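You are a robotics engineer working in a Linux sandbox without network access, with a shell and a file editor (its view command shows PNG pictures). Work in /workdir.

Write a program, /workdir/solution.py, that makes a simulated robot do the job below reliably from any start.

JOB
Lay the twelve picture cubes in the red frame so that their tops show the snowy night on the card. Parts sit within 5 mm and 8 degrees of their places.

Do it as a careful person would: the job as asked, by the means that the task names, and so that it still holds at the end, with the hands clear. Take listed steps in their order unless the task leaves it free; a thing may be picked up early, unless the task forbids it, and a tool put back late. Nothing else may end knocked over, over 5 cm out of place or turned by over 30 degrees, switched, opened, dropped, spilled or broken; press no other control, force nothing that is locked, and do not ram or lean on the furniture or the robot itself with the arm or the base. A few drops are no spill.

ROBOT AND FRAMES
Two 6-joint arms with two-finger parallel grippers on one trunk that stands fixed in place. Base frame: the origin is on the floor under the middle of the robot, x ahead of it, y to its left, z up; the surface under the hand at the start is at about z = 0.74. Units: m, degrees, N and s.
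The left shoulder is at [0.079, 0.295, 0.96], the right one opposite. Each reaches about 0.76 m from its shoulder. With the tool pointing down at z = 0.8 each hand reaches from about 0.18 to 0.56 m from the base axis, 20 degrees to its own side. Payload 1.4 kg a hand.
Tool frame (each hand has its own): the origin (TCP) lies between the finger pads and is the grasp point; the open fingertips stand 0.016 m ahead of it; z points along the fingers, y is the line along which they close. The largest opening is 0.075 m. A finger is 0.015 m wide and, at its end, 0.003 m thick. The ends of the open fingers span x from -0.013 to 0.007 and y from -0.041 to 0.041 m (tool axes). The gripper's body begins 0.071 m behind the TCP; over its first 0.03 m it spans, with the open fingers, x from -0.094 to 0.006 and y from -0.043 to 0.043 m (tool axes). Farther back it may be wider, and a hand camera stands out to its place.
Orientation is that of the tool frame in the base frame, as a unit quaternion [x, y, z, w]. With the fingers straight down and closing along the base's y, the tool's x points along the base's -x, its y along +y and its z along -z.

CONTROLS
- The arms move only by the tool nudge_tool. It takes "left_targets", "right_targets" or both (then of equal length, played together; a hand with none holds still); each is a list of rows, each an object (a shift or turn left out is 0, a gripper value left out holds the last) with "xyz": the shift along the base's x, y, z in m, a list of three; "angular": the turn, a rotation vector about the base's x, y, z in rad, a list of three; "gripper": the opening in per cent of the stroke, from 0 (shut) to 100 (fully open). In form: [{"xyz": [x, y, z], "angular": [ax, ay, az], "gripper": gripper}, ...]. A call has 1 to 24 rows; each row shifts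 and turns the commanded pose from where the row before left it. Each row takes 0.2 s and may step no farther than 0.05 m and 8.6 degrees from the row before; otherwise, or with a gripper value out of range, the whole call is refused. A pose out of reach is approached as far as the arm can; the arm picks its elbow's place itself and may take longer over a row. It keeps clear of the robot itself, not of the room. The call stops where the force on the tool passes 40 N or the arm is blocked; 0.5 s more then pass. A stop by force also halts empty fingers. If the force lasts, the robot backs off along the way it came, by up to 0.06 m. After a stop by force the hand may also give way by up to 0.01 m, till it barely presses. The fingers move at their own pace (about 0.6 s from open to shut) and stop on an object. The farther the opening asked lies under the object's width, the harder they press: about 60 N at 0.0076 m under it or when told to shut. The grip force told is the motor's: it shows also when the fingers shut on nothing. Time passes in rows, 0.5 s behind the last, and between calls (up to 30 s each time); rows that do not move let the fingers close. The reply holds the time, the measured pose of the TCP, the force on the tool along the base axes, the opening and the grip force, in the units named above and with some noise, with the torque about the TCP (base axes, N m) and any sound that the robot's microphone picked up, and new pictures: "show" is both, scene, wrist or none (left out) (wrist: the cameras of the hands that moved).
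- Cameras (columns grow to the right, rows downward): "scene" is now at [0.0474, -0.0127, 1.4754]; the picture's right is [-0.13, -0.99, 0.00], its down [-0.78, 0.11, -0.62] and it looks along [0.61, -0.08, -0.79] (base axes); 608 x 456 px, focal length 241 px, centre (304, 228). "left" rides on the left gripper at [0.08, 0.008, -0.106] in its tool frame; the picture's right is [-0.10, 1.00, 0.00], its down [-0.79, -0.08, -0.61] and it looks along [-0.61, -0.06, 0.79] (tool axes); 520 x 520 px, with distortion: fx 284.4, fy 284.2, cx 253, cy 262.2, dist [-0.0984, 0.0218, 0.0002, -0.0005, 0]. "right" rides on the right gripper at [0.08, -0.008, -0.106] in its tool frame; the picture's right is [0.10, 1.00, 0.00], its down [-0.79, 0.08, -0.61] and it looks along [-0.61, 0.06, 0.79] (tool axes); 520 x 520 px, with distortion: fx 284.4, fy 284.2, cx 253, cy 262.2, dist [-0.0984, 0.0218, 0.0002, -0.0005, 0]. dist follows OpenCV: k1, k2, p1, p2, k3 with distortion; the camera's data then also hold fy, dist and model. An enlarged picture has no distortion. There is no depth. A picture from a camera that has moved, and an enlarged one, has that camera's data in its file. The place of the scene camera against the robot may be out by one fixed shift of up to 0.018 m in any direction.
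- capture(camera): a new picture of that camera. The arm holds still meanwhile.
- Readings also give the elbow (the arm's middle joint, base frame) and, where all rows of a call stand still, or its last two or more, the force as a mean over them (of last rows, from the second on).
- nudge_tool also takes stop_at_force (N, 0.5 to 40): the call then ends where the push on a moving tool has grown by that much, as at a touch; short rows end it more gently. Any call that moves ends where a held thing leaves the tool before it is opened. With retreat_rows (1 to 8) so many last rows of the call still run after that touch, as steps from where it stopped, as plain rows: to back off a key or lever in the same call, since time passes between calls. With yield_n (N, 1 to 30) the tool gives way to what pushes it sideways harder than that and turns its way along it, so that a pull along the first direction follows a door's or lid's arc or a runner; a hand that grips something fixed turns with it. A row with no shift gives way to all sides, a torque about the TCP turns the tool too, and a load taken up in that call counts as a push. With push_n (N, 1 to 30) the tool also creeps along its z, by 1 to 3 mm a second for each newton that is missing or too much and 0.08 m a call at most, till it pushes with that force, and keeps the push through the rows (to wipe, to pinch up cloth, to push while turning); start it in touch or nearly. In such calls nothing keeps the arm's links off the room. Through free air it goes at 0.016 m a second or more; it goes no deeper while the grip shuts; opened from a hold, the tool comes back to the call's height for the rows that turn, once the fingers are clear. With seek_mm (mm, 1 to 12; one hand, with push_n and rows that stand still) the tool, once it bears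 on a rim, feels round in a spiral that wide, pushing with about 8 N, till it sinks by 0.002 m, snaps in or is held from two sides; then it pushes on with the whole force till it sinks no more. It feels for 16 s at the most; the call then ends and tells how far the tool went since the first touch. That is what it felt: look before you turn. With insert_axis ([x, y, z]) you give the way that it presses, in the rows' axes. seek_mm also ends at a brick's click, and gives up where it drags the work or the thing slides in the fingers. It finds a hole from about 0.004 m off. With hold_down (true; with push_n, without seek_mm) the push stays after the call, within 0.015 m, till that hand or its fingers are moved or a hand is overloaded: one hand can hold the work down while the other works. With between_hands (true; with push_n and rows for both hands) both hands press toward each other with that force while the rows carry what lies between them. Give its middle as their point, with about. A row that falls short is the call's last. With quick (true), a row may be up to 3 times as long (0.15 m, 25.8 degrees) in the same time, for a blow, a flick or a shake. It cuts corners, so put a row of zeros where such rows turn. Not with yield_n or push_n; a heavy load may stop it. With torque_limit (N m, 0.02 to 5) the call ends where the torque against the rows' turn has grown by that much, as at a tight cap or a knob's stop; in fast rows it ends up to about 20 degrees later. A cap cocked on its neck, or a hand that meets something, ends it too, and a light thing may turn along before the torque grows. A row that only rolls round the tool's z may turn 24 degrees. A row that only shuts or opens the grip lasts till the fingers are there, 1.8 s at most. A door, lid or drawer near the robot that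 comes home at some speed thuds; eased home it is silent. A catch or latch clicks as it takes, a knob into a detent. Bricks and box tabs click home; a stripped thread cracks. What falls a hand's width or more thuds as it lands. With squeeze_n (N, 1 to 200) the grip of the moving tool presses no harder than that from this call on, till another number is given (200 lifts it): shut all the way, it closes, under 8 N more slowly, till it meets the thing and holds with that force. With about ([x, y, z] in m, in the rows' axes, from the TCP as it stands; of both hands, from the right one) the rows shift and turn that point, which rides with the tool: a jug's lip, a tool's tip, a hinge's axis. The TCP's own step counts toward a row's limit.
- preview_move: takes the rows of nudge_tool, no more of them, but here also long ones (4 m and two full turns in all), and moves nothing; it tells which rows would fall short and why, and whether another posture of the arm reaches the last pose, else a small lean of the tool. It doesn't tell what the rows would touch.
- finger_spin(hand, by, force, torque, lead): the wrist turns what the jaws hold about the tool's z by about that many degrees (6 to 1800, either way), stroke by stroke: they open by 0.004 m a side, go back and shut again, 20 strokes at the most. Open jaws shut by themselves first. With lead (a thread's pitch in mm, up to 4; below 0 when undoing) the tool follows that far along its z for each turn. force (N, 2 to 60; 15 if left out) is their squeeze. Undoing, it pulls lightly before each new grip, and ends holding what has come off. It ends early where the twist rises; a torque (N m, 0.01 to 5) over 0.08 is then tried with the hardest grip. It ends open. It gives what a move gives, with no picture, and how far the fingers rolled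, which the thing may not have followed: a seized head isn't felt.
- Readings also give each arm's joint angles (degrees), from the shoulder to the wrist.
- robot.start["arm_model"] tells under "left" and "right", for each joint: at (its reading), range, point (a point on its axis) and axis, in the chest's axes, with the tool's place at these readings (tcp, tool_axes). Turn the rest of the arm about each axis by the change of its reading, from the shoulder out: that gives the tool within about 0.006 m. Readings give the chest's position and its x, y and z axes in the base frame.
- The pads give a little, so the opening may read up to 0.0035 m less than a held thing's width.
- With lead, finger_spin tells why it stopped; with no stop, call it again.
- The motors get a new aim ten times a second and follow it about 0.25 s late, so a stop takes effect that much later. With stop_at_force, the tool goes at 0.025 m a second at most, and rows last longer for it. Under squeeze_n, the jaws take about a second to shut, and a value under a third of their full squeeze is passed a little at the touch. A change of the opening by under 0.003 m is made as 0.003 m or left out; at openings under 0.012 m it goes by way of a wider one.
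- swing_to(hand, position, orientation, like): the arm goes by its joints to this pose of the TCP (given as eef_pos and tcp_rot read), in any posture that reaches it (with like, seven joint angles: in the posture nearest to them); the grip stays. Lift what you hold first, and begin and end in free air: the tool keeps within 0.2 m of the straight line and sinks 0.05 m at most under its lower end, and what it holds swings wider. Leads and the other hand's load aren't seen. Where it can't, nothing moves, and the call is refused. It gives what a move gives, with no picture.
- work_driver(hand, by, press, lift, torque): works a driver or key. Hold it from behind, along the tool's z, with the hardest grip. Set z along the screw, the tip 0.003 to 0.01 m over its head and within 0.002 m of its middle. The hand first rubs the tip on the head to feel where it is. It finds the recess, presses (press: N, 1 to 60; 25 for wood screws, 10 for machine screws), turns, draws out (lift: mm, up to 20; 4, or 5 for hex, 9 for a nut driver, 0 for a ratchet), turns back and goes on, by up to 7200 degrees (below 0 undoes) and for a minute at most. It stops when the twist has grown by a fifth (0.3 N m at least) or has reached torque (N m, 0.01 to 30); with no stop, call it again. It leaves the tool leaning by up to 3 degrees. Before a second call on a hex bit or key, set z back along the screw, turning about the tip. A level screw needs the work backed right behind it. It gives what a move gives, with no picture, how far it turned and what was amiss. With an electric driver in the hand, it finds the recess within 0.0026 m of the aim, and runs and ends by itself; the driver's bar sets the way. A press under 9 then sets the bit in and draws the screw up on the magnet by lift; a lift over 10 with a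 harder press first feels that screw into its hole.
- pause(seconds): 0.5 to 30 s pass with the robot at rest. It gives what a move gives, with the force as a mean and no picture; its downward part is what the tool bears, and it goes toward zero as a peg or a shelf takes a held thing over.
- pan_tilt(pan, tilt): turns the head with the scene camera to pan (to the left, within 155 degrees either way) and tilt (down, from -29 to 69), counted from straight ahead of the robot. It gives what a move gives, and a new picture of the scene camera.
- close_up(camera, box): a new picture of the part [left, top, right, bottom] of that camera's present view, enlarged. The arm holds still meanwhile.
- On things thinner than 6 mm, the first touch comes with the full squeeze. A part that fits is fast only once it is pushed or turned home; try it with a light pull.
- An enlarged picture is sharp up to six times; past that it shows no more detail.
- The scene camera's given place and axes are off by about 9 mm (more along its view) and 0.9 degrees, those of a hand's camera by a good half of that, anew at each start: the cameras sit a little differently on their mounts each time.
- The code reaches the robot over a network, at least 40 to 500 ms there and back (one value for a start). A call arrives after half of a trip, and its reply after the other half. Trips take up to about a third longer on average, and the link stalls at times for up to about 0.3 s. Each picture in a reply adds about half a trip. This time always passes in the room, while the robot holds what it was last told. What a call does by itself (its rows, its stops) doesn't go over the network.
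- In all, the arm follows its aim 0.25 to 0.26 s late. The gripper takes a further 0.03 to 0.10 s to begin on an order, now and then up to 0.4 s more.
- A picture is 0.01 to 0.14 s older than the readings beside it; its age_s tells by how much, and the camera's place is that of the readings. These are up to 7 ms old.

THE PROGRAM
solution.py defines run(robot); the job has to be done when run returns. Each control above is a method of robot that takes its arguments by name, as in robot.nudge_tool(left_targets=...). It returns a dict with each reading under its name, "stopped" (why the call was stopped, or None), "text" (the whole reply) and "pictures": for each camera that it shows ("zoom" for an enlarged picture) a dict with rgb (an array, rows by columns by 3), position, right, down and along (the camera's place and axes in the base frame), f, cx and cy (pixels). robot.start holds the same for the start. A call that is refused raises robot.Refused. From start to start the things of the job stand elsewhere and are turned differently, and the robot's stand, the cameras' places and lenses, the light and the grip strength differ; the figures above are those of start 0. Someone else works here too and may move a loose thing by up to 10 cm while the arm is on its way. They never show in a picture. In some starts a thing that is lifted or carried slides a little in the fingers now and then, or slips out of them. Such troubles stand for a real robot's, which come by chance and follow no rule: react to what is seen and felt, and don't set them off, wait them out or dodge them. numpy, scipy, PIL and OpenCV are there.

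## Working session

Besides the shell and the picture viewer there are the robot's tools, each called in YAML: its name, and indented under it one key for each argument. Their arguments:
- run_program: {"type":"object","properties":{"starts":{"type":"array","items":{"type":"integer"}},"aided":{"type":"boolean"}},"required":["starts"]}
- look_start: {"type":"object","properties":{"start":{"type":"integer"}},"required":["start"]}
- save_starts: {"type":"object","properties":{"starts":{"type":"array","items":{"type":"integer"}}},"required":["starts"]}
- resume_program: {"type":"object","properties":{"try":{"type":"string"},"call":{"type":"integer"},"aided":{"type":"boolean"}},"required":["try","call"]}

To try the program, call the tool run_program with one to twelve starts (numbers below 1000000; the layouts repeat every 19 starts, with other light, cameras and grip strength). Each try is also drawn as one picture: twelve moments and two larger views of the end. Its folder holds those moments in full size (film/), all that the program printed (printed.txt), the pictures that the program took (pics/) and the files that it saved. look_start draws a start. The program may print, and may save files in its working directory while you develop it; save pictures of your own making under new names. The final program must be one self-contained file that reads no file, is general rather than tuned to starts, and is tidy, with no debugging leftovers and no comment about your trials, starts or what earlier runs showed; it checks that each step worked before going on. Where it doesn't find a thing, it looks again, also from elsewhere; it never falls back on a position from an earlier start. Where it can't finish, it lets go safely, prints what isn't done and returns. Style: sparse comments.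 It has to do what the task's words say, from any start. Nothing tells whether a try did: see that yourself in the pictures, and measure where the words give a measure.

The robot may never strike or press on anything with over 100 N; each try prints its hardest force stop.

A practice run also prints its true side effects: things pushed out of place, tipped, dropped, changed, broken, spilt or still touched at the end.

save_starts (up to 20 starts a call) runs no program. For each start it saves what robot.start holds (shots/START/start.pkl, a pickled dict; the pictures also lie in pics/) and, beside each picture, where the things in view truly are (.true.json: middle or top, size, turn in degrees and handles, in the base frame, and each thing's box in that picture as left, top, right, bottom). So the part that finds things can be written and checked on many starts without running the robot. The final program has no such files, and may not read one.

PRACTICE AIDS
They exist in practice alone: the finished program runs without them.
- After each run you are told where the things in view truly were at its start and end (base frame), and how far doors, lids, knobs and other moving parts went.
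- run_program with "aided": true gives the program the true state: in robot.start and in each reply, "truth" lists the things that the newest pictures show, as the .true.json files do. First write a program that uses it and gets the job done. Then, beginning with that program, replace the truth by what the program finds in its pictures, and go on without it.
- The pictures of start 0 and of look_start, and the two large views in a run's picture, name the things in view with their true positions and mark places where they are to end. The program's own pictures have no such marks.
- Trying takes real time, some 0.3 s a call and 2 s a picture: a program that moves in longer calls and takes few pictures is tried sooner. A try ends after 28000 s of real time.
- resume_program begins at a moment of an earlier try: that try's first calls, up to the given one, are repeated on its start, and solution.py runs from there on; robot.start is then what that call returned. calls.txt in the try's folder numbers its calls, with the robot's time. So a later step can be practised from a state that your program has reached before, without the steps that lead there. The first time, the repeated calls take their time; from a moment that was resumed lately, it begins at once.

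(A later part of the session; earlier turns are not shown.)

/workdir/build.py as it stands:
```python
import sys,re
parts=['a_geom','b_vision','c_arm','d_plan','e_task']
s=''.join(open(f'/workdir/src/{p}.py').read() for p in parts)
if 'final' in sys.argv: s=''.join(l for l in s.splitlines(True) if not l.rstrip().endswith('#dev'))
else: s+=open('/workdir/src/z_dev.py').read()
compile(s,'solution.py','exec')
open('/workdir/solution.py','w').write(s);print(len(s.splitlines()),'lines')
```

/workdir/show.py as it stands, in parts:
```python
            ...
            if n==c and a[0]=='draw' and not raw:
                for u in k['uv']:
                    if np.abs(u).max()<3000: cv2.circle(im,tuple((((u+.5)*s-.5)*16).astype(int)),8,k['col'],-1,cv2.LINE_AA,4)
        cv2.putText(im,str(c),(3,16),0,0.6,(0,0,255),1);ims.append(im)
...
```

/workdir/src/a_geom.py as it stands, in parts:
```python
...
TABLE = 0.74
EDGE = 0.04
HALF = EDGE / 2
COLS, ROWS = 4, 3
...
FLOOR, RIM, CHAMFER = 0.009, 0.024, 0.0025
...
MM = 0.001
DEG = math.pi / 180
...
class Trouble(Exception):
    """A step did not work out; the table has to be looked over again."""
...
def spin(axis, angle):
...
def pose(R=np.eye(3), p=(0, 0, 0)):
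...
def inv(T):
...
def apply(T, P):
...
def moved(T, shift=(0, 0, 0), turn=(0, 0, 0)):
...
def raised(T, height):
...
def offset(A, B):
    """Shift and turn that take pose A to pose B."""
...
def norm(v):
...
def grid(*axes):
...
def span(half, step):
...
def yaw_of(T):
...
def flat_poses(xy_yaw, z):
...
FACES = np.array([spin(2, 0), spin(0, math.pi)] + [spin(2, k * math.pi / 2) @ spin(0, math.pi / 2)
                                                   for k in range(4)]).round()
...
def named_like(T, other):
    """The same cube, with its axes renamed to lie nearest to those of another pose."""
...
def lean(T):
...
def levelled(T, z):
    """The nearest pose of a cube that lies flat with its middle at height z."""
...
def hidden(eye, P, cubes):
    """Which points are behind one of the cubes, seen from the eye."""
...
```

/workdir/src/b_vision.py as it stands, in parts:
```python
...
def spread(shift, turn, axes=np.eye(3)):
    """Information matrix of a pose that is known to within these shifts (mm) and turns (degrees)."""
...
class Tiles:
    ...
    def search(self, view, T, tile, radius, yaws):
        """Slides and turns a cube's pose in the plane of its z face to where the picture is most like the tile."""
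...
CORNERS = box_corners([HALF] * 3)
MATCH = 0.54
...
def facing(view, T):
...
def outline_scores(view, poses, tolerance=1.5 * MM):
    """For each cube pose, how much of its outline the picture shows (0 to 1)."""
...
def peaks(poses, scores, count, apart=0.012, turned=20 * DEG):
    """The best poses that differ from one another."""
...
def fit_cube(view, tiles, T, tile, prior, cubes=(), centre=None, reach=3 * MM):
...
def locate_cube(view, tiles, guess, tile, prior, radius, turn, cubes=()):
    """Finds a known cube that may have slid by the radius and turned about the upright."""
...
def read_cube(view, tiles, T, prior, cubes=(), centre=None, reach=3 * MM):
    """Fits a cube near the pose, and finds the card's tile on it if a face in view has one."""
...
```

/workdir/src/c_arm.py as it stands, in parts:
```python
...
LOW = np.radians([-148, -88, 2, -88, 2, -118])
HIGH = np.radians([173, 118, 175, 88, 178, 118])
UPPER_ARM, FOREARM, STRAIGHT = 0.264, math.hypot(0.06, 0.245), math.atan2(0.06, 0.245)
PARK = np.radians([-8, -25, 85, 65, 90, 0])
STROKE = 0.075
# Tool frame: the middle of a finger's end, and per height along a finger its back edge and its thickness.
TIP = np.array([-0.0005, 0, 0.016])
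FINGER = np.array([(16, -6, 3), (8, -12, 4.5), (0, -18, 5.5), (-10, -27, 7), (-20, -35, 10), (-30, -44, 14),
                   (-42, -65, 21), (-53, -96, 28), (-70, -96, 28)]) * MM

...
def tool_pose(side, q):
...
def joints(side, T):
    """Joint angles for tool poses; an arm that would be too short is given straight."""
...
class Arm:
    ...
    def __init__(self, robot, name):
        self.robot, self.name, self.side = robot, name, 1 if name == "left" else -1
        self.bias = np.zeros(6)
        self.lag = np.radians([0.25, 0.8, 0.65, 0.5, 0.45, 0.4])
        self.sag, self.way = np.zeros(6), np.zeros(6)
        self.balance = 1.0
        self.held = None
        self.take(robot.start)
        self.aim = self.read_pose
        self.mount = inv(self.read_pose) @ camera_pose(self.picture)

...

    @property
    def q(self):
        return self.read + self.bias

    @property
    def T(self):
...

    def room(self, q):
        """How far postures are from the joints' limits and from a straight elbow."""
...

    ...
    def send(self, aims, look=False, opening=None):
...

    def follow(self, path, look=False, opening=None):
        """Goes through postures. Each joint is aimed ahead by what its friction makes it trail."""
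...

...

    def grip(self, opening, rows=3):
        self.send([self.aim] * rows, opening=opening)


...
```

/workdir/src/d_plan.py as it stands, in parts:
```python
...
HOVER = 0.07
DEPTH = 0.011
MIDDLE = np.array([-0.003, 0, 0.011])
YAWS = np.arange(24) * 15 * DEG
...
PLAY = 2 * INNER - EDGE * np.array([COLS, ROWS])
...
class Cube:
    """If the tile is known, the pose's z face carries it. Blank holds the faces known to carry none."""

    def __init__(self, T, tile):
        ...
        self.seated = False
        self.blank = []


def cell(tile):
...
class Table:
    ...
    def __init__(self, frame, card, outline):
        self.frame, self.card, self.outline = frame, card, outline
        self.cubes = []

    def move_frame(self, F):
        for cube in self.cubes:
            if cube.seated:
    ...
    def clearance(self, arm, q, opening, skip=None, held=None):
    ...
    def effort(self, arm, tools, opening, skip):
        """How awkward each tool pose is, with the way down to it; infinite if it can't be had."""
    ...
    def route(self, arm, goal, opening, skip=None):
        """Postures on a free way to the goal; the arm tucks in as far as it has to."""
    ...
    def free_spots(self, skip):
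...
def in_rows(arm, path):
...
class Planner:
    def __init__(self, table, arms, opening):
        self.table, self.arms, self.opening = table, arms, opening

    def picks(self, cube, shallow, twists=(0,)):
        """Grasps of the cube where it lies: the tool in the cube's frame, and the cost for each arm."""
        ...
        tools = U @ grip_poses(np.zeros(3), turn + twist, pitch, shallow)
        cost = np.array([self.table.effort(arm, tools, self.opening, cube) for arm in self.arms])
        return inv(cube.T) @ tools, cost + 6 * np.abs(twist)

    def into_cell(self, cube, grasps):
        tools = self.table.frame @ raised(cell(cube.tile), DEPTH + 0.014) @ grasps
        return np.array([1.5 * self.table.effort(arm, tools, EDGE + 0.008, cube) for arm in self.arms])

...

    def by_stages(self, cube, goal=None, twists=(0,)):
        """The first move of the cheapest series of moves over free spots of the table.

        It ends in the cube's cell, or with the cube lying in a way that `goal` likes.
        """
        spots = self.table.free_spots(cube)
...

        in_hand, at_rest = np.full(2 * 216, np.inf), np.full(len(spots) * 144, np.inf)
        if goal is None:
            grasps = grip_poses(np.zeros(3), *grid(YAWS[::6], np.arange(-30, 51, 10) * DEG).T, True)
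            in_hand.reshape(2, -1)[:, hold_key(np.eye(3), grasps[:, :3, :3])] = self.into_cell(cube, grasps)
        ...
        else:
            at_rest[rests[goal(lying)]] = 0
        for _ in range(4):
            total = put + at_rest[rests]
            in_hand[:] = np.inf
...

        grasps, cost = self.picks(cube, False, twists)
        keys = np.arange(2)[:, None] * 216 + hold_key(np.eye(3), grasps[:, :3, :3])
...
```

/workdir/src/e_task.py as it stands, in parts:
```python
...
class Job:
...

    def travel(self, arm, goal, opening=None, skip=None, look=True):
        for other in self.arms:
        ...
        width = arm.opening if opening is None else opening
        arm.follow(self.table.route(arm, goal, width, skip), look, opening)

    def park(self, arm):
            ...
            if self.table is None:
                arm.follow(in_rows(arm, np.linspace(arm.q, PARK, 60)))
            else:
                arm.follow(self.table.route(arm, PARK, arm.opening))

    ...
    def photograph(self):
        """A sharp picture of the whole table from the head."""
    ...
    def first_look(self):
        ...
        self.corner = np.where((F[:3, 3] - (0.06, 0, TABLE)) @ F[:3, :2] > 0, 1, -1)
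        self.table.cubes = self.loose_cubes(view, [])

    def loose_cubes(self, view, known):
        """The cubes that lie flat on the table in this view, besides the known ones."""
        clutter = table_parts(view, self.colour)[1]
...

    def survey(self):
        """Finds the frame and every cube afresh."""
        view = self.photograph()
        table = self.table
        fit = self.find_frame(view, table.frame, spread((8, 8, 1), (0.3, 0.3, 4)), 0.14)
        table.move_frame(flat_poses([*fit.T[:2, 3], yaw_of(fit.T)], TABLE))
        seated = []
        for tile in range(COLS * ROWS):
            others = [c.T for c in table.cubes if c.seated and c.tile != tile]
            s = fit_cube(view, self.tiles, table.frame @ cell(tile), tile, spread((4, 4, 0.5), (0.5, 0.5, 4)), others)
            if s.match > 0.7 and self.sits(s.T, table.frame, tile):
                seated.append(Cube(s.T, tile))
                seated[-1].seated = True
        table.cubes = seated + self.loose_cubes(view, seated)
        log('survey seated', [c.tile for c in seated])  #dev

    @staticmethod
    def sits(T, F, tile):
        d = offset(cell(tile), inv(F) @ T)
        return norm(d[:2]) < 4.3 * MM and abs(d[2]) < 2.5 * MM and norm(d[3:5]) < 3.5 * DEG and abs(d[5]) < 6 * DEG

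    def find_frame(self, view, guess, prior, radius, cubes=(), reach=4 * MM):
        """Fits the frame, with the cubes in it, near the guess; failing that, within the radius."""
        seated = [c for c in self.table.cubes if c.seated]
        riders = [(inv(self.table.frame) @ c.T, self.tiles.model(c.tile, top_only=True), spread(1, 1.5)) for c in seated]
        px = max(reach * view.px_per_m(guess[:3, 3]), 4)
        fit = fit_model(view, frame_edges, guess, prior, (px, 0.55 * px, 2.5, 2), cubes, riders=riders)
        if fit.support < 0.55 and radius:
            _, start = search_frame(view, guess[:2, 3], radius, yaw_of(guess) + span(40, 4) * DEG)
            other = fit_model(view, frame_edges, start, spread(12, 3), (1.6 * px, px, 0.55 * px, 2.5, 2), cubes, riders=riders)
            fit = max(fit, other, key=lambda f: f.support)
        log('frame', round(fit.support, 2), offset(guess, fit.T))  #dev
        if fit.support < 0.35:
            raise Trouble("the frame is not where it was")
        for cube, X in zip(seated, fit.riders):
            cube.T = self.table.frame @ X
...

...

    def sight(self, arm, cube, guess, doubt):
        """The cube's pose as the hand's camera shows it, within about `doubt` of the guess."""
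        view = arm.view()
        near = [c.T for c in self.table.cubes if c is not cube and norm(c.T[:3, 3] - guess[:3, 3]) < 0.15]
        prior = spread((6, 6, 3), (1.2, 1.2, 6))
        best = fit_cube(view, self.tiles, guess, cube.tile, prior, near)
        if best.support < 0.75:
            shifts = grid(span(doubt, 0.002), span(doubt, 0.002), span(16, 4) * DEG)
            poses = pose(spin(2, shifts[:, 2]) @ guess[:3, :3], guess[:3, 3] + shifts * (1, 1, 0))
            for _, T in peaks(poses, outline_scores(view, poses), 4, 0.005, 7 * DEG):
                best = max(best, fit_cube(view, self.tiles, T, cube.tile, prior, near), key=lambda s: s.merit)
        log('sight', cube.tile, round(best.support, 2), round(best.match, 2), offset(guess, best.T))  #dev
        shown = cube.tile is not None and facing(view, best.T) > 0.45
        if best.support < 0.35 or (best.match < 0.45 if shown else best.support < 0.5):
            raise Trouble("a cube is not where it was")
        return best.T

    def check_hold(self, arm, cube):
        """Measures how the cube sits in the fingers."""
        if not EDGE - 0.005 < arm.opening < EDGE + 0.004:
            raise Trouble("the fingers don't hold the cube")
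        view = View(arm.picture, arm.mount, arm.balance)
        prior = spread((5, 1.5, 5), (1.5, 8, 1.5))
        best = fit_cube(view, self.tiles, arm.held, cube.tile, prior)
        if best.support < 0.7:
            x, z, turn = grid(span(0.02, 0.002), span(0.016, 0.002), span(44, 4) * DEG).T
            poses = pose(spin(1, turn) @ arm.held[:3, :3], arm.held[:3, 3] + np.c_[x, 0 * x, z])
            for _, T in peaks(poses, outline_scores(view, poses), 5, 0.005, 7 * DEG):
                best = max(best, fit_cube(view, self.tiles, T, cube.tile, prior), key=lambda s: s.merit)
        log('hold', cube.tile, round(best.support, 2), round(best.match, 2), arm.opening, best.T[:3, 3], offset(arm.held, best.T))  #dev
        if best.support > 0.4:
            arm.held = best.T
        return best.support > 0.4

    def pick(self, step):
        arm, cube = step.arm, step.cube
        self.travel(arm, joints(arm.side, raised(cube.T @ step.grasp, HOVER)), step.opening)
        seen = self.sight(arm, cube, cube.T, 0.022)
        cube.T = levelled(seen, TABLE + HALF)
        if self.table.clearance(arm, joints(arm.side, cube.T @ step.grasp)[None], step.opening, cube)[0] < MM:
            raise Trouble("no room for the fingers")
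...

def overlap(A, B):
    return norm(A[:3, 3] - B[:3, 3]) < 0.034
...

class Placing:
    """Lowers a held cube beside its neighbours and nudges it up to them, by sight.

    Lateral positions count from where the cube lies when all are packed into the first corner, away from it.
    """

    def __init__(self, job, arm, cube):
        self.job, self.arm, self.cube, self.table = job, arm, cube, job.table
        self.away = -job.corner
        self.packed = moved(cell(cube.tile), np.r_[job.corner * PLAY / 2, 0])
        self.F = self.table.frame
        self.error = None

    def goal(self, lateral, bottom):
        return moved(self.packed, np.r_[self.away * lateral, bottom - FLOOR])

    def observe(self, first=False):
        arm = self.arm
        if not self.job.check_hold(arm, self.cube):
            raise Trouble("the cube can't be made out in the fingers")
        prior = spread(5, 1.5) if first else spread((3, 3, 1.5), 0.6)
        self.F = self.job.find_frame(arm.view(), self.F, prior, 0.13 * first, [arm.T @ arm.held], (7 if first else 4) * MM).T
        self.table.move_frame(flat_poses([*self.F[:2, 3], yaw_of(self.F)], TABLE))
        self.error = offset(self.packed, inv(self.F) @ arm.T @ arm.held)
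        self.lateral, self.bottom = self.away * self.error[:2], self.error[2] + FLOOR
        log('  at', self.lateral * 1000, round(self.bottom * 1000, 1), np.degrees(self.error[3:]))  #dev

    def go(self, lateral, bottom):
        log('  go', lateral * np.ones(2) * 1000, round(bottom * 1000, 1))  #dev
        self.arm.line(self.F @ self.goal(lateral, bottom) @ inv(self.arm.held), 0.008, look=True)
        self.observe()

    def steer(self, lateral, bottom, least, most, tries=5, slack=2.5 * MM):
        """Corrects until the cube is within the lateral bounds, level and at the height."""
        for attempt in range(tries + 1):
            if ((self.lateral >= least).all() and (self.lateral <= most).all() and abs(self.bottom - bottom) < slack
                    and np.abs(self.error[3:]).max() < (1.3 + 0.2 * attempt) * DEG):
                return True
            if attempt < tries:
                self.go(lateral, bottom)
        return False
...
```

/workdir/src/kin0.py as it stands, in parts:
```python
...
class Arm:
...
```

```bash
cd /workdir && python3 - <<'E'
import re
p='src/c_arm.py';s=open(p).read()
s=s.replace('''STROKE = 0.075
''','''STROKE = 0.075
# How far friction makes each joint trail its aim, and a fading to and fro that works it loose.
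LAG = np.radians([0.3, 0.8, 0.65, 0.5, 0.45, 0.4])
ROCKING = np.outer([2.4, -2.1, 1.8, -1.5, 1.2, -0.9, 0.6, -0.3, 0], LAG * (1.4, 1, -1, 1, 1, 1))
''')
s=s.replace('''        self.bias = np.zeros(6)
        self.lag = np.radians([0.25, 0.8, 0.65, 0.5, 0.45, 0.4])
        self.sag, self.way = np.zeros(6), np.zeros(6)
''','''        self.bias, self.sag = np.zeros(6), np.zeros(6)
        self.astray = False
''')
s=s.replace('''    def room(self, q):''','''    @property
    def pinching(self):
        return EDGE - 0.005 < self.opening < EDGE + 0.004

    def room(self, q):''')
s=s.replace('''                self.aim = self.read_pose
                raise''','''                self.aim, self.astray = self.read_pose, True
                raise''')
a=s.index('    def follow(');b=s.index('    def grip(')
s=s[:a]+'''    def follow(self, path, look=False, opening=None, exact=True, touching=False):
        """Goes through postures, aiming ahead on the way; an exact move ends by rocking the joints into place."""
        aimed = path + LAG * np.clip(np.diff(np.vstack([self.q, path]), axis=0) / (0.15 * DEG), -1, 1)
        if exact:
            aimed = np.vstack([aimed, path[-1] + ROCKING])
        aimed = np.clip(aimed - self.bias + self.sag, LOW + DEG, HIGH - DEG)
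        aimed[:, 2] = np.maximum(aimed[:, 2], STRAIGHT + 6 * DEG)
        self.send(list(tool_pose(self.side, np.vstack([aimed, aimed[-1]]))), look, opening)
        log('move', self.name, want=path[-1] - self.bias, read=self.read, sag=self.sag.copy(), exact=exact, touching=touching)  #dev
        if exact and not touching:
            if self.astray:
                self.aim, self.astray = tool_pose(self.side, self.read + self.sag), False
            else:
                self.sag += 0.45 * np.clip(aimed[-1] - self.read - self.sag, -LAG, LAG)

    def line(self, T, step=0.015, **how):
        start = self.T
        d = offset(start, T)
        count = int(max(norm(d[:3]) / step, norm(d[3:]) / (4 * DEG))) + 1
        path = joints(self.side, np.array([moved(start, d[:3] * t, d[3:] * t) for t in np.arange(1, count + 1) / count]))
        if self.room(path[-1]) < min(0, self.room(self.q)) - 2 * DEG:
            raise Trouble(f"out of the {self.name} arm's reach")
        self.follow(path, **how)

'''+s[b:]
open(p,'w').write(s)

p='src/d_plan.py';s=open(p).read()
s=s.replace('DEPTH = 0.011','DEPTH = 0.0095')
s=s.replace('''        self.blank = []
''','''        self.blank = np.zeros(len(FACES), bool)
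''').replace('Blank holds the faces known to carry none','Blank marks the faces seen to carry none')
s=s.replace('''        self.cubes = []

    def move_frame''','''        self.cubes = []
        self.failed = []

    def move_frame''')
s=s.replace('''        cost = np.array([self.table.effort(arm, tools, self.opening, cube) for arm in self.arms])
        return inv(cube.T)''','''        cost = np.array([self.table.effort(arm, tools, self.opening, cube) for arm in self.arms])
        for arm, tool in self.table.failed:
            alike = (tools[:, :3, :3] * tool[:3, :3]).sum((1, 2)) > 1 + 2 * math.cos(12 * DEG)
            cost[self.arms.index(arm)] += 1.5 * alike * (norm(tools[:, :3, 3] - tool[:3, 3]) < 0.025)
        return inv(cube.T)''')
s=s.replace('''        return np.array([1.5 * self.table.effort(arm, tools, EDGE + 0.008, cube) for arm in self.arms])''',
'''        aslant = np.arccos(np.clip(-tools[:, 2, 2], -1, 1))
        return np.array([1.5 * self.table.effort(arm, tools, EDGE + 0.008, cube) + 8 * np.maximum(aslant - 22 * DEG, 0)
                         for arm in self.arms])''')
open(p,'w').write(s)

p='show.py';s=open(p).read()
s=s.replace("for u in k['uv']:","for u,g in zip(k['uv'],k['good']):").replace("k['col']","(0,255,0) if g else (255,0,255)")
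open(p,'w').write(s)
E
```

```text
(no output)
```

```bash
cd /workdir && python3 - <<'E'
p='src/d_plan.py';s=open(p).read()
s=s.replace('''    def __init__(self, table, arms, opening):
        self.table, self.arms, self.opening = table, arms, opening

    def picks(self, cube, shallow, twists=(0,)):''','''    def __init__(self, table, arms, opening, twists=(0,)):
        self.table, self.arms, self.opening, self.twists = table, arms, opening, np.radians(twists)

    def picks(self, cube, shallow, twists=(0,)):''')
s=s.replace('''    def by_stages(self, cube, goal=None, twists=(0,)):
        """The first move of the cheapest series of moves over free spots of the table.

        It ends in the cube's cell, or with the cube lying in a way that `goal` likes.
        """''','''    def by_stages(self, cube, aside=False):
        """The first move of the cheapest series of moves over free spots of the table.

        It ends in the cube's cell, or just out of the way, or, if its tile is unknown, with an unseen face up.
        """''')
s=s.replace('''        if goal is None:
            grasps''','''        if aside:
            at_rest[rests] = np.where(lying[..., 2, 2] > 0.9, 0, 1)
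        elif cube.tile is None:
            at_rest[rests] = np.where((lying[..., 2, :] @ FACES[~cube.blank, :, 2].T).max(-1) > 0.9, 0, np.inf)
        else:
            grasps''')
s=s.replace('''        else:
            at_rest[rests[goal(lying)]] = 0
''','')
s=s.replace("grasps, cost = self.picks(cube, False, twists)","grasps, cost = self.picks(cube, False, self.twists)")
open(p,'w').write(s)

p='src/c_arm.py';s=open(p).read()
s=s.replace("        self.held = None\n","        self.cube = self.held = None\n")
open(p,'w').write(s)

p='src/e_task.py';s=open(p).read()
s=s.replace('''    def travel(self, arm, goal, opening=None, skip=None, look=True):''','''    def travel(self, arm, goal, opening=None):''')
s=s.replace('''        arm.follow(self.table.route(arm, goal, width, skip), look, opening)''','''        arm.follow(self.table.route(arm, goal, width, arm.cube), True, opening)''')
s=s.replace('''                arm.follow(in_rows(arm, np.linspace(arm.q, PARK, 60)))''','''                arm.follow(in_rows(arm, np.linspace(arm.q, PARK, 60)), exact=False)''')
s=s.replace('''                arm.follow(self.table.route(arm, PARK, arm.opening))''','''                arm.follow(self.table.route(arm, PARK, arm.opening), exact=arm.astray)''')
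a=s.index('    def survey(self):');b=s.index('    def find_frame(')
s=s[:a]+'''    def survey(self):
        """Finds the frame and every cube afresh."""
        view = self.photograph()
        table = self.table
        fit = self.find_frame(view, table.frame, spread((8, 8, 1), (0.3, 0.3, 4)), 0.14)
        table.move_frame(flat_poses([*fit.T[:2, 3], yaw_of(fit.T)], TABLE))
        before, inside = table.cubes, []
        for tile in range(COLS * ROWS):
            others = [c.T for c in before if c.seated and c.tile != tile]
            guess = self.tiles.search(view, table.frame @ cell(tile), tile, 0.016, span(24, 4) * DEG)
            s = fit_cube(view, self.tiles, guess, tile, spread((4, 4, 0.5), (0.5, 0.5, 4)), others)
            if s.match > 0.7:
                log('  in', tile, round(s.match, 2), round(s.support, 2), offset(table.frame @ cell(tile), s.T))  #dev
                inside.append(Cube(levelled(s.T, TABLE + FLOOR + HALF), tile))
        table.cubes = inside + self.loose_cubes(view, inside)
        for _ in range(COLS + ROWS):
            for cube in self.due():
                cube.seated = cube in inside and near_cell(inv(table.frame) @ cube.T, cube.tile)
        log('survey seated', [c.tile for c in table.cubes if c.seated], len(table.cubes))  #dev
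        for cube in table.cubes:
            if cube.tile is None:
                for old in before:
                    if old.tile is None and norm(old.T[:3, 3] - cube.T[:3, 3]) < 0.01:
                        cube.T, cube.blank = named_like(cube.T, old.T), old.blank
                self.note_faces(view, cube, cube.T)

    def note_faces(self, view, cube, T):
        faces = T @ pose(FACES)
        others = [c.T for c in self.table.cubes if c is not cube]
        cube.blank |= np.array([facing(view, X) > 0.4 and not hidden(view.eye, apply(X, CORNERS[1::2] * (0.7, 0.7, 1)), others).any()
                                for X in faces])
        if cube.blank.all():
            cube.blank[:] = False

'''+s[b:]
a=s.index('    def sight(');b=s.index('def overlap(')
s=s[:a]+'''    def sight(self, arm, cube, guess, doubt):
        """The cube's pose as the hand's camera shows it, within about `doubt` of the guess."""
        view = arm.view()
        near = [c.T for c in self.table.cubes if c is not cube and norm(c.T[:3, 3] - guess[:3, 3]) < 0.15]
        s = locate_cube(view, self.tiles, guess, cube.tile, spread((6, 6, 3), (1.2, 1.2, 6)), doubt, 16 * DEG, near)
        log('sight', cube.tile, round(s.support, 2), round(s.match, 2), round(facing(view, s.T), 2), offset(guess, s.T))  #dev
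        if s.support < (0.3 if s.match > MATCH else 0.5):
            raise Trouble("a cube is not where it was")
        cube.T = levelled(s.T, cube.T[2, 3]) if lean(cube.T) < DEG else s.T
        return s.T

    def study(self, arm, cube, seen):
        """Looks for an unknown cube's tile on the faces that the hand's camera shows."""
        view = arm.view()
        s = read_cube(view, self.tiles, seen, spread((4, 4, 3), (1.2, 1.2, 4)))
        log('study', s.tile, round(s.match, 2), cube.blank)  #dev
        if s.tile is not None and all(c.tile != s.tile for c in self.table.cubes):
            cube.T, cube.tile = named_like(cube.T, s.T), s.tile
        else:
            self.note_faces(view, cube, seen)

    def check_hold(self, arm):
        """Measures how the cube sits in the fingers."""
        if not arm.pinching:
            raise Trouble("the fingers have lost the cube")
        view, tile = arm.view(), arm.cube.tile
        view.T = arm.mount
        prior = spread((5, 1.5, 5), (1.5, 8, 1.5))
        best = fit_cube(view, self.tiles, arm.held, tile, prior)
        if best.support < 0.7:
            x, z, turn = grid(span(0.02, 0.002), span(0.016, 0.002), span(44, 4) * DEG).T
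            poses = pose(spin(1, turn) @ arm.held[:3, :3], arm.held[:3, 3] + np.c_[x, 0 * x, z])
            for _, T in peaks(poses, outline_scores(view, poses), 5, 0.005, 7 * DEG):
                best = max(best, fit_cube(view, self.tiles, T, tile, prior), key=lambda s: s.merit)
        log('hold', tile, round(best.support, 2), round(best.match, 2), arm.opening, best.T[:3, 3], offset(arm.held, best.T))  #dev
        if best.support > 0.4:
            arm.held = best.T
        return best.support > 0.4

    def pick(self, step, seen):
        arm, cube = step.arm, step.cube
        if self.table.clearance(arm, joints(arm.side, cube.T @ step.grasp)[None], step.opening, cube)[0] < MM:
            raise Trouble("no room for the fingers")
        above = apply(cube.T, CORNERS)[:, 2].max() + 0.014 - apply(cube.T @ step.grasp, TIP)[2]
        arm.line(raised(seen @ step.grasp, above), look=True)
        for attempt in range(4):
            seen = self.sight(arm, cube, seen, 0.01)
            miss = offset(arm.T, seen @ step.grasp)
            log('miss', miss)  #dev
            if abs(miss[2]) < 1.3 * MM and norm(miss[:2]) < 3 * MM and norm(miss[3:]) < 3 * DEG or attempt == 3:
                break
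            arm.line(seen @ step.grasp, 0.012, look=True)
        arm.grip(EDGE - 0.008)
        if not arm.pinching:
            raise Trouble("the fingers did not close on the cube")
        arm.cube, arm.held = cube, squared(inv(arm.T) @ seen)
        arm.line(raised(arm.T, HOVER), 0.02, look=True, exact=False)
        self.check_hold(arm)

    # ------------------------------------------------------------ putting down

    def let_go(self, arm, opening, height=HOVER):
        arm.grip(opening)
        arm.cube = arm.held = None
        arm.line(raised(arm.T, height), 0.02, look=True, exact=False)

    def set_down(self, arm, tool):
        cube = arm.cube
        self.travel(arm, joints(arm.side, raised(tool, HOVER)))
        self.check_hold(arm)
        tool = raised(tool, TABLE - MM - apply(tool @ arm.held, CORNERS)[:, 2].min())
        arm.line(raised(tool, 0.012), 0.02, exact=False)
        arm.line(tool, 0.006, exact=False)
        cube.T = levelled(arm.T @ arm.held, TABLE + HALF)
        self.let_go(arm, EDGE + 0.018)
        seen = self.sight(arm, cube, cube.T, 0.02)
        if cube.tile is None:
            self.study(arm, cube, seen)

    def put_away(self, arm):
        """Sets the held cube on the handiest free spot."""
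        spots = self.table.free_spots(arm.cube)
        spot, yaw = grid(range(len(spots)), YAWS).T
        tools = pose(spin(2, yaw) @ levelled(arm.T @ arm.held, 0)[:3, :3], spots[spot.astype(int)]) @ inv(arm.held)
        cost = self.table.effort(arm, tools, EDGE + 0.018, arm.cube) + norm(tools[:, :3, 3] - arm.T[:3, 3])
        if not np.isfinite(cost).any():
            raise Trouble("no free spot for the cube in the hand")
        self.set_down(arm, tools[cost.argmin()])

    # ------------------------------------------------------------ the order of work

    def due(self):
        """The loose cubes whose neighbours on the filled side are in."""
        done = {c.tile for c in self.table.cubes if c.seated}
        return [c for c in self.table.cubes if not c.seated and c.tile is not None
                and all(n is None or n in done for n in neighbours(c.tile, self.corner))]

    def plan(self, cubes, aside=False):
        for how in ((0.06,), (0.05,), (STROKE, (0, -12, 12, -24, 24))):
            planner = Planner(self.table, self.arms, *how)
            steps = [] if aside else [s for s in map(planner.direct, cubes) if s]
            if all(s.cost > 1.9 for s in steps):
                steps += [s for s in (planner.by_stages(c, aside) for c in cubes) if s]
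            if steps:
                return min(steps, key=lambda s: s.cost)
        return None

    def next_step(self):
        loose = [c for c in self.table.cubes if not c.seated]
        perched = [c for c in loose if c.T[2, 3] > TABLE + HALF + 2 * MM]
        if perched:
            return self.plan(perched, aside=True)
        wanted = self.due() + [c for c in loose if c.tile is None]
        crowding = [c for c in loose if any(0 < norm(c.T[:3, 3] - w.T[:3, 3]) < 0.09 for w in wanted)]
        return self.plan(self.due()) or self.plan(wanted) or self.plan(crowding, aside=True)

    def carry_out(self, step):
        arm, cube = step.arm, step.cube
        log('STEP', cube.tile, arm.name, round(step.cost, 2), cube.T[:3, 3], round(math.degrees(math.acos(-(cube.T @ step.grasp)[2, 2]))), None if step.to is None else step.to[:3, 3])  #dev
        self.table.failed.append((arm, cube.T @ step.grasp))
        self.travel(arm, joints(arm.side, raised(cube.T @ step.grasp, HOVER)), step.opening)
        seen, tile = self.sight(arm, cube, cube.T, 0.022), cube.tile
        if tile is None:
            self.study(arm, cube, seen)
        if cube.tile == tile:
            self.pick(step, seen)
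            if step.to is None:
                Placing(self, arm).carry_out()
            else:
                self.set_down(arm, step.to)
        self.table.failed.pop()

    def withdraw(self):
        """Gets the hands clear and empty."""
        for arm in self.arms:
            height = max(TABLE + 0.125 - arm.T[2, 3], 0.005)
            if arm.cube is not None and arm.pinching:
                arm.line(raised(arm.T, height), 0.02)
                self.put_away(arm)
            elif arm.cube is not None or height > 0.005:
                self.let_go(arm, max(arm.opening, EDGE + 0.01), height)

    def work(self):
        self.first_look()
        self.calibrate()
        troubles, fresh, step = 0, True, True
        for _ in range(70):
            try:
                if not step:
                    self.withdraw()
                    self.survey()
                    fresh = True
                step = self.next_step()
                if step:
                    fresh = False
                    self.carry_out(step)
                elif fresh:
                    break
            except Trouble as trouble:
                log('TROUBLE', trouble)  #dev
                troubles, step = troubles + 1, None
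                if troubles > 9:
                    break
        print("seated", sum(c.seated for c in self.table.cubes), "of", len(self.table.cubes))


def near_cell(T, tile):
    """Whether a cube, given in the frame's axes, lies flat and so near its cell that its neighbours will square it."""
    d = offset(cell(tile), T)
    return norm(d[:2]) < 0.014 and abs(d[2]) < 3.5 * MM and norm(d[3:5]) < 8 * DEG and abs(d[5]) < 18 * DEG


'''+s[b:]
a=s.index('class Placing:')
s=s[:a]+'''class Placing:
    """Lowers a held cube beside its neighbours and nudges it up to them, by sight.

    Lateral positions count from where the cube lies when all are packed into the first corner, away from it.
    """

    def __init__(self, job, arm):
        self.job, self.arm, self.cube, self.table = job, arm, arm.cube, job.table
        self.away = -job.corner
        self.packed = moved(cell(self.cube.tile), np.r_[job.corner * PLAY / 2, 0])
        self.first, self.last = (np.array([n is None for n in neighbours(self.cube.tile, way)])
                                 for way in (job.corner, self.away))
        self.F = self.table.frame
        self.error = self.lateral = self.bottom = None

    def tool(self, lateral, bottom):
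        return self.F @ moved(self.packed, np.r_[self.away * lateral, bottom - FLOOR]) @ inv(self.arm.held)

    def observe(self, first=False):
        arm = self.arm
        if not self.job.check_hold(arm):
            raise Trouble("the cube can't be made out in the fingers")
        prior = spread(5, 1.5) if first else spread((3, 3, 1.5), 0.6)
        self.F = self.job.find_frame(arm.view(), self.F, prior, 0.13 * first, [arm.T @ arm.held], (7 if first else 4) * MM).T
        self.table.move_frame(flat_poses([*self.F[:2, 3], yaw_of(self.F)], TABLE))
        self.error = offset(self.packed, inv(self.F) @ arm.T @ arm.held)
        self.lateral, self.bottom = self.away * self.error[:2], self.error[2] + FLOOR
        log('  at', self.lateral * 1000, round(self.bottom * 1000, 1), np.degrees(self.error[3:]))  #dev

    def go(self, lateral, bottom):
        log('  go', lateral * np.ones(2) * 1000, round(bottom * 1000, 1))  #dev
        self.arm.line(self.tool(lateral, bottom), 0.008, look=True, touching=bottom < FLOOR + EDGE)
        self.observe()

    def steer(self, lateral, bottom, under, over, tries=4):
        """Moves, and corrects until the cube is level, at the height and at most so far under or over the aim."""
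        for attempt in range(tries):
            self.go(lateral, bottom)
            miss = self.lateral - lateral
            if ((miss > -under).all() and (miss < over).all() and abs(self.bottom - bottom) < 2 * MM
                    and np.abs(self.error[3:]).max() < (1.4 + 0.3 * attempt) * DEG):
                return

    def protrusion(self):
        """How far the cubes on the filled side stand out into this cell."""
        out = np.zeros(2)
        for other in self.table.cubes:
            if other.seated:
                P = (apply(inv(self.table.frame) @ other.T, CORNERS) - self.packed[:3, 3])[:, :2] * self.away
                for axis in (0, 1):
                    if P[:, axis].mean() < -HALF and abs(P[:, 1 - axis].mean() - HALF / 2) < EDGE:
                        out[axis] = max(out[axis], P[:, axis].max() + HALF)
        return out

    def release_height(self):
        """The lowest the cube's bottom can go with the fingers clear of the other cubes."""
        bottoms = FLOOR + np.arange(0.0015, 0.035, 0.0005)
        tools = self.table.frame @ inv(self.F) @ np.array([self.tool(0, b) for b in bottoms])
        free = self.table.clearance(self.arm, joints(self.arm.side, tools), EDGE + 0.006, self.cube) > 1.4 * MM
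        return bottoms[np.flatnonzero(~free).max(initial=0)]

    def pass_neighbours(self):
        top = FLOOR + EDGE
        for gap in (4.5 * MM, 7 * MM, 10 * MM):
            wide = self.protrusion() + gap
            if not self.first.all():
                self.steer(wide, top + 0.005, 1.5 * MM, 4 * MM)
            self.go(wide, RIM + 0.005)
            if self.bottom < top - 0.008:
                return
            self.go(self.lateral, top + 0.008)
        raise Trouble("the cube does not go down beside its neighbours")

    def pass_rim(self, bottom):
        for push in (0, 1.2 * MM, 2.4 * MM):
            lateral = np.where(self.last, 0.6 * MM - push, self.protrusion() + 3 * MM)
            if self.last.any() or push:
                self.steer(lateral, RIM + 0.004, np.where(self.last, 4, 2) * MM, np.where(self.last, 1.6 * MM + push, 4 * MM))
            self.go(lateral, bottom)
            if self.bottom < max(bottom + 2 * MM, RIM - CHAMFER):
                return
            self.go(self.lateral, RIM + 0.004)
        raise Trouble("the cube does not go down into the frame")

    def carry_out(self):
        job, arm = self.job, self.arm
        job.travel(arm, joints(arm.side, self.tool(4.5 * MM, FLOOR + EDGE + 0.022)))
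        self.observe(first=True)
        self.pass_neighbours()
        bottom = self.release_height()
        self.pass_rim(bottom)
        # A cube let go against the rim's chamfer would be kicked away by it.
        snug = np.where(self.first & (bottom > RIM - CHAMFER - MM), 0.8 * MM, -0.3 * MM)
        self.steer(snug, bottom, 3 * MM, 1.3 * MM, 3)
        job.let_go(arm, EDGE + 0.008, 0.05)
        self.verify()

    def verify(self):
        job, cube, view = self.job, self.cube, self.arm.view()
        self.F = job.find_frame(view, self.F, spread(3, 0.8), 0, [self.F @ self.packed]).T
        others = [self.F @ inv(self.table.frame) @ c.T for c in self.table.cubes if c.seated]
        self.table.move_frame(flat_poses([*self.F[:2, 3], yaw_of(self.F)], TABLE))
        s = locate_cube(view, job.tiles, self.F @ self.packed, cube.tile, spread((4, 4, 2), (2, 2, 4)), 0.012, 16 * DEG, others)
        log('PLACED', cube.tile, round(s.match, 2), round(s.support, 2), offset(self.packed, inv(self.F) @ s.T) * np.r_[self.away, 1, 1, 1, 1])  #dev
        cube.T = self.table.frame @ inv(self.F) @ s.T
        if s.match < MATCH or not near_cell(inv(self.F) @ s.T, cube.tile):
            raise Trouble("the cube does not sit in its place")
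        cube.T, cube.seated = levelled(cube.T, TABLE + FLOOR + HALF), True


def run(robot):
    Job(robot).work()
'''
s=s.replace('''        self.table.cubes = self.loose_cubes(view, [])
''','''        self.table.cubes = self.loose_cubes(view, [])
        for cube in self.table.cubes:
            self.note_faces(view, cube, cube.T)
''')
open(p,'w').write(s)
E
python3 build.py && python3 t18.py
```

```text
1649 lines
start 2 12 [1 1] [6, 6]
3l>:1.6/-0/-0 3r:0.0/-0 2r:1.6/25 7r>:4.5/-0/-0 7r>:2.9/-30/50 7r:0.0/-0 11r:0.0/-0 6r:0.2/20 10r:0.1/-10 1r>:4.6/-0/-0 1r>:3.0/-30/50 1r:0.1/10 0r:1.3/-0 5l>:1.9/20/20 5r:0.0/5 4r:0.0/5 9r:0.4/20 8l>:3.0/50/-32 8r:0.0/-0 | 12 10
start 5 12 [-1  1] [6, 6]
0l:0.0/-0 4r>:1.8/10/10 4l:0.0/-0 1r>:3.4/40/-32 1l:0.0/-0 2l:0.0/-0 5l:0.0/5 6r:0.1/10 3l:1.0/25 7r>:3.0/50/-32 7r:0.0/5 8l>:4.4/5/-0 8l>:2.9/-30/50 8l:0.0/-0 9l:0.2/15 10r:0.0/5 11r>:2.2/30/30 11r:0.0/-0 | 12 9
start 28 12 [-1 -1] [6, 6]
8l>:3.3/50/-32 8l:0.2/20 9l:0.1/10 4r:0.2/15 5l:0.2/15 10l:1.4/25 6r:0.3/20 11l>:2.6/40/40 11l:0.0/-0 7r>:3.0/50/-32 7r:0.0/-0 0r>:3.2/50/50 0r:0.1/10 1r>:3.0/50/-32 1r:0.0/5 2l:1.0/25 3l:0.2/5 | 12 7
start 10 12 [1 1] [6, 6]
3r:0.1/15 2l>:3.0/40/40 2r:0.2/20 1r>:4.0/50/-32 1r:0.7/20 0r:1.6/25 7r>:3.0/50/-32 7r:0.0/5 11r:0.0/5 6r:0.3/10 5l>:1.9/-0/-0 5r:0.2/20 4r:0.5/20 10r>:2.2/25/30 10r:0.0/5 9l>:1.6/-0/-0 9r:0.1/10 8l>:3.3/50/-32 8r:0.2/15 | 12 11
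start 13 12 [1 1] [6, 6]
3r>:2.5/35/30 3r:0.1/-10 2l>:2.1/-20/-20 2r:0.2/20 7r>:3.2/50/-32 7r:0.0/5 6r:0.1/10 11r:0.9/25 10r:0.0/-0 1r>:4.9/-0/-0 1r>:3.3/-30/50 1r:0.4/20 0r:0.9/25 5l:2.1/30 4r:0.2/20 9r:1.3/-15 Nonel>:2.6/-35/50 Nonel>:1.6/-0/-0 Nonel>:1.6/-0/-0 Nonel>:1.6/-0/-0 Nonel>:1.6/-0/-0 Nonel>:1.6/-0/-0 Nonel>:1.6/-0/-0 Nonel>:1.6/-0/-0 Nonel>:1.6/-0/-0 Nonel>:1.6/-0/-0 Nonel>:1.6/-0/-0 Nonel>:1.6/-0/-0 Nonel>:1.6/-0/-0 Nonel>:1.6/-0/-0 Nonel>:1.6/-0/-0 Nonel>:1.6/-0/-0 Nonel>:1.6/-0/-0 Nonel>:1.6/-0/-0 Nonel>:1.6/-0/-0 Nonel>:1.6/-0/-0 Nonel>:1.6/-0/-0 Nonel>:1.6/-0/-0 Nonel>:1.6/-0/-0 Nonel>:1.6/-0/-0 | 11 31
start 17 12 [-1 -1] [3, 6]
8r>:3.3/50/-32 8r:0.3/20 4r:0.1/15 0r:0.8/25 9l>:2.6/25/20 9r:0.4/20 5r:0.1/15 1r>:3.0/50/-32 1r:0.0/-0 10r>:7.8/50/50 10r:0.8/25 6r:2.0/30 2l>:2.0/20/20 2r:0.1/10 11r>:3.3/-0/-0 11r:1.1/25 7r>:3.3/50/-32 7r:0.3/20 3l>:2.8/40/40 3r:0.1/15 | 12 15
```

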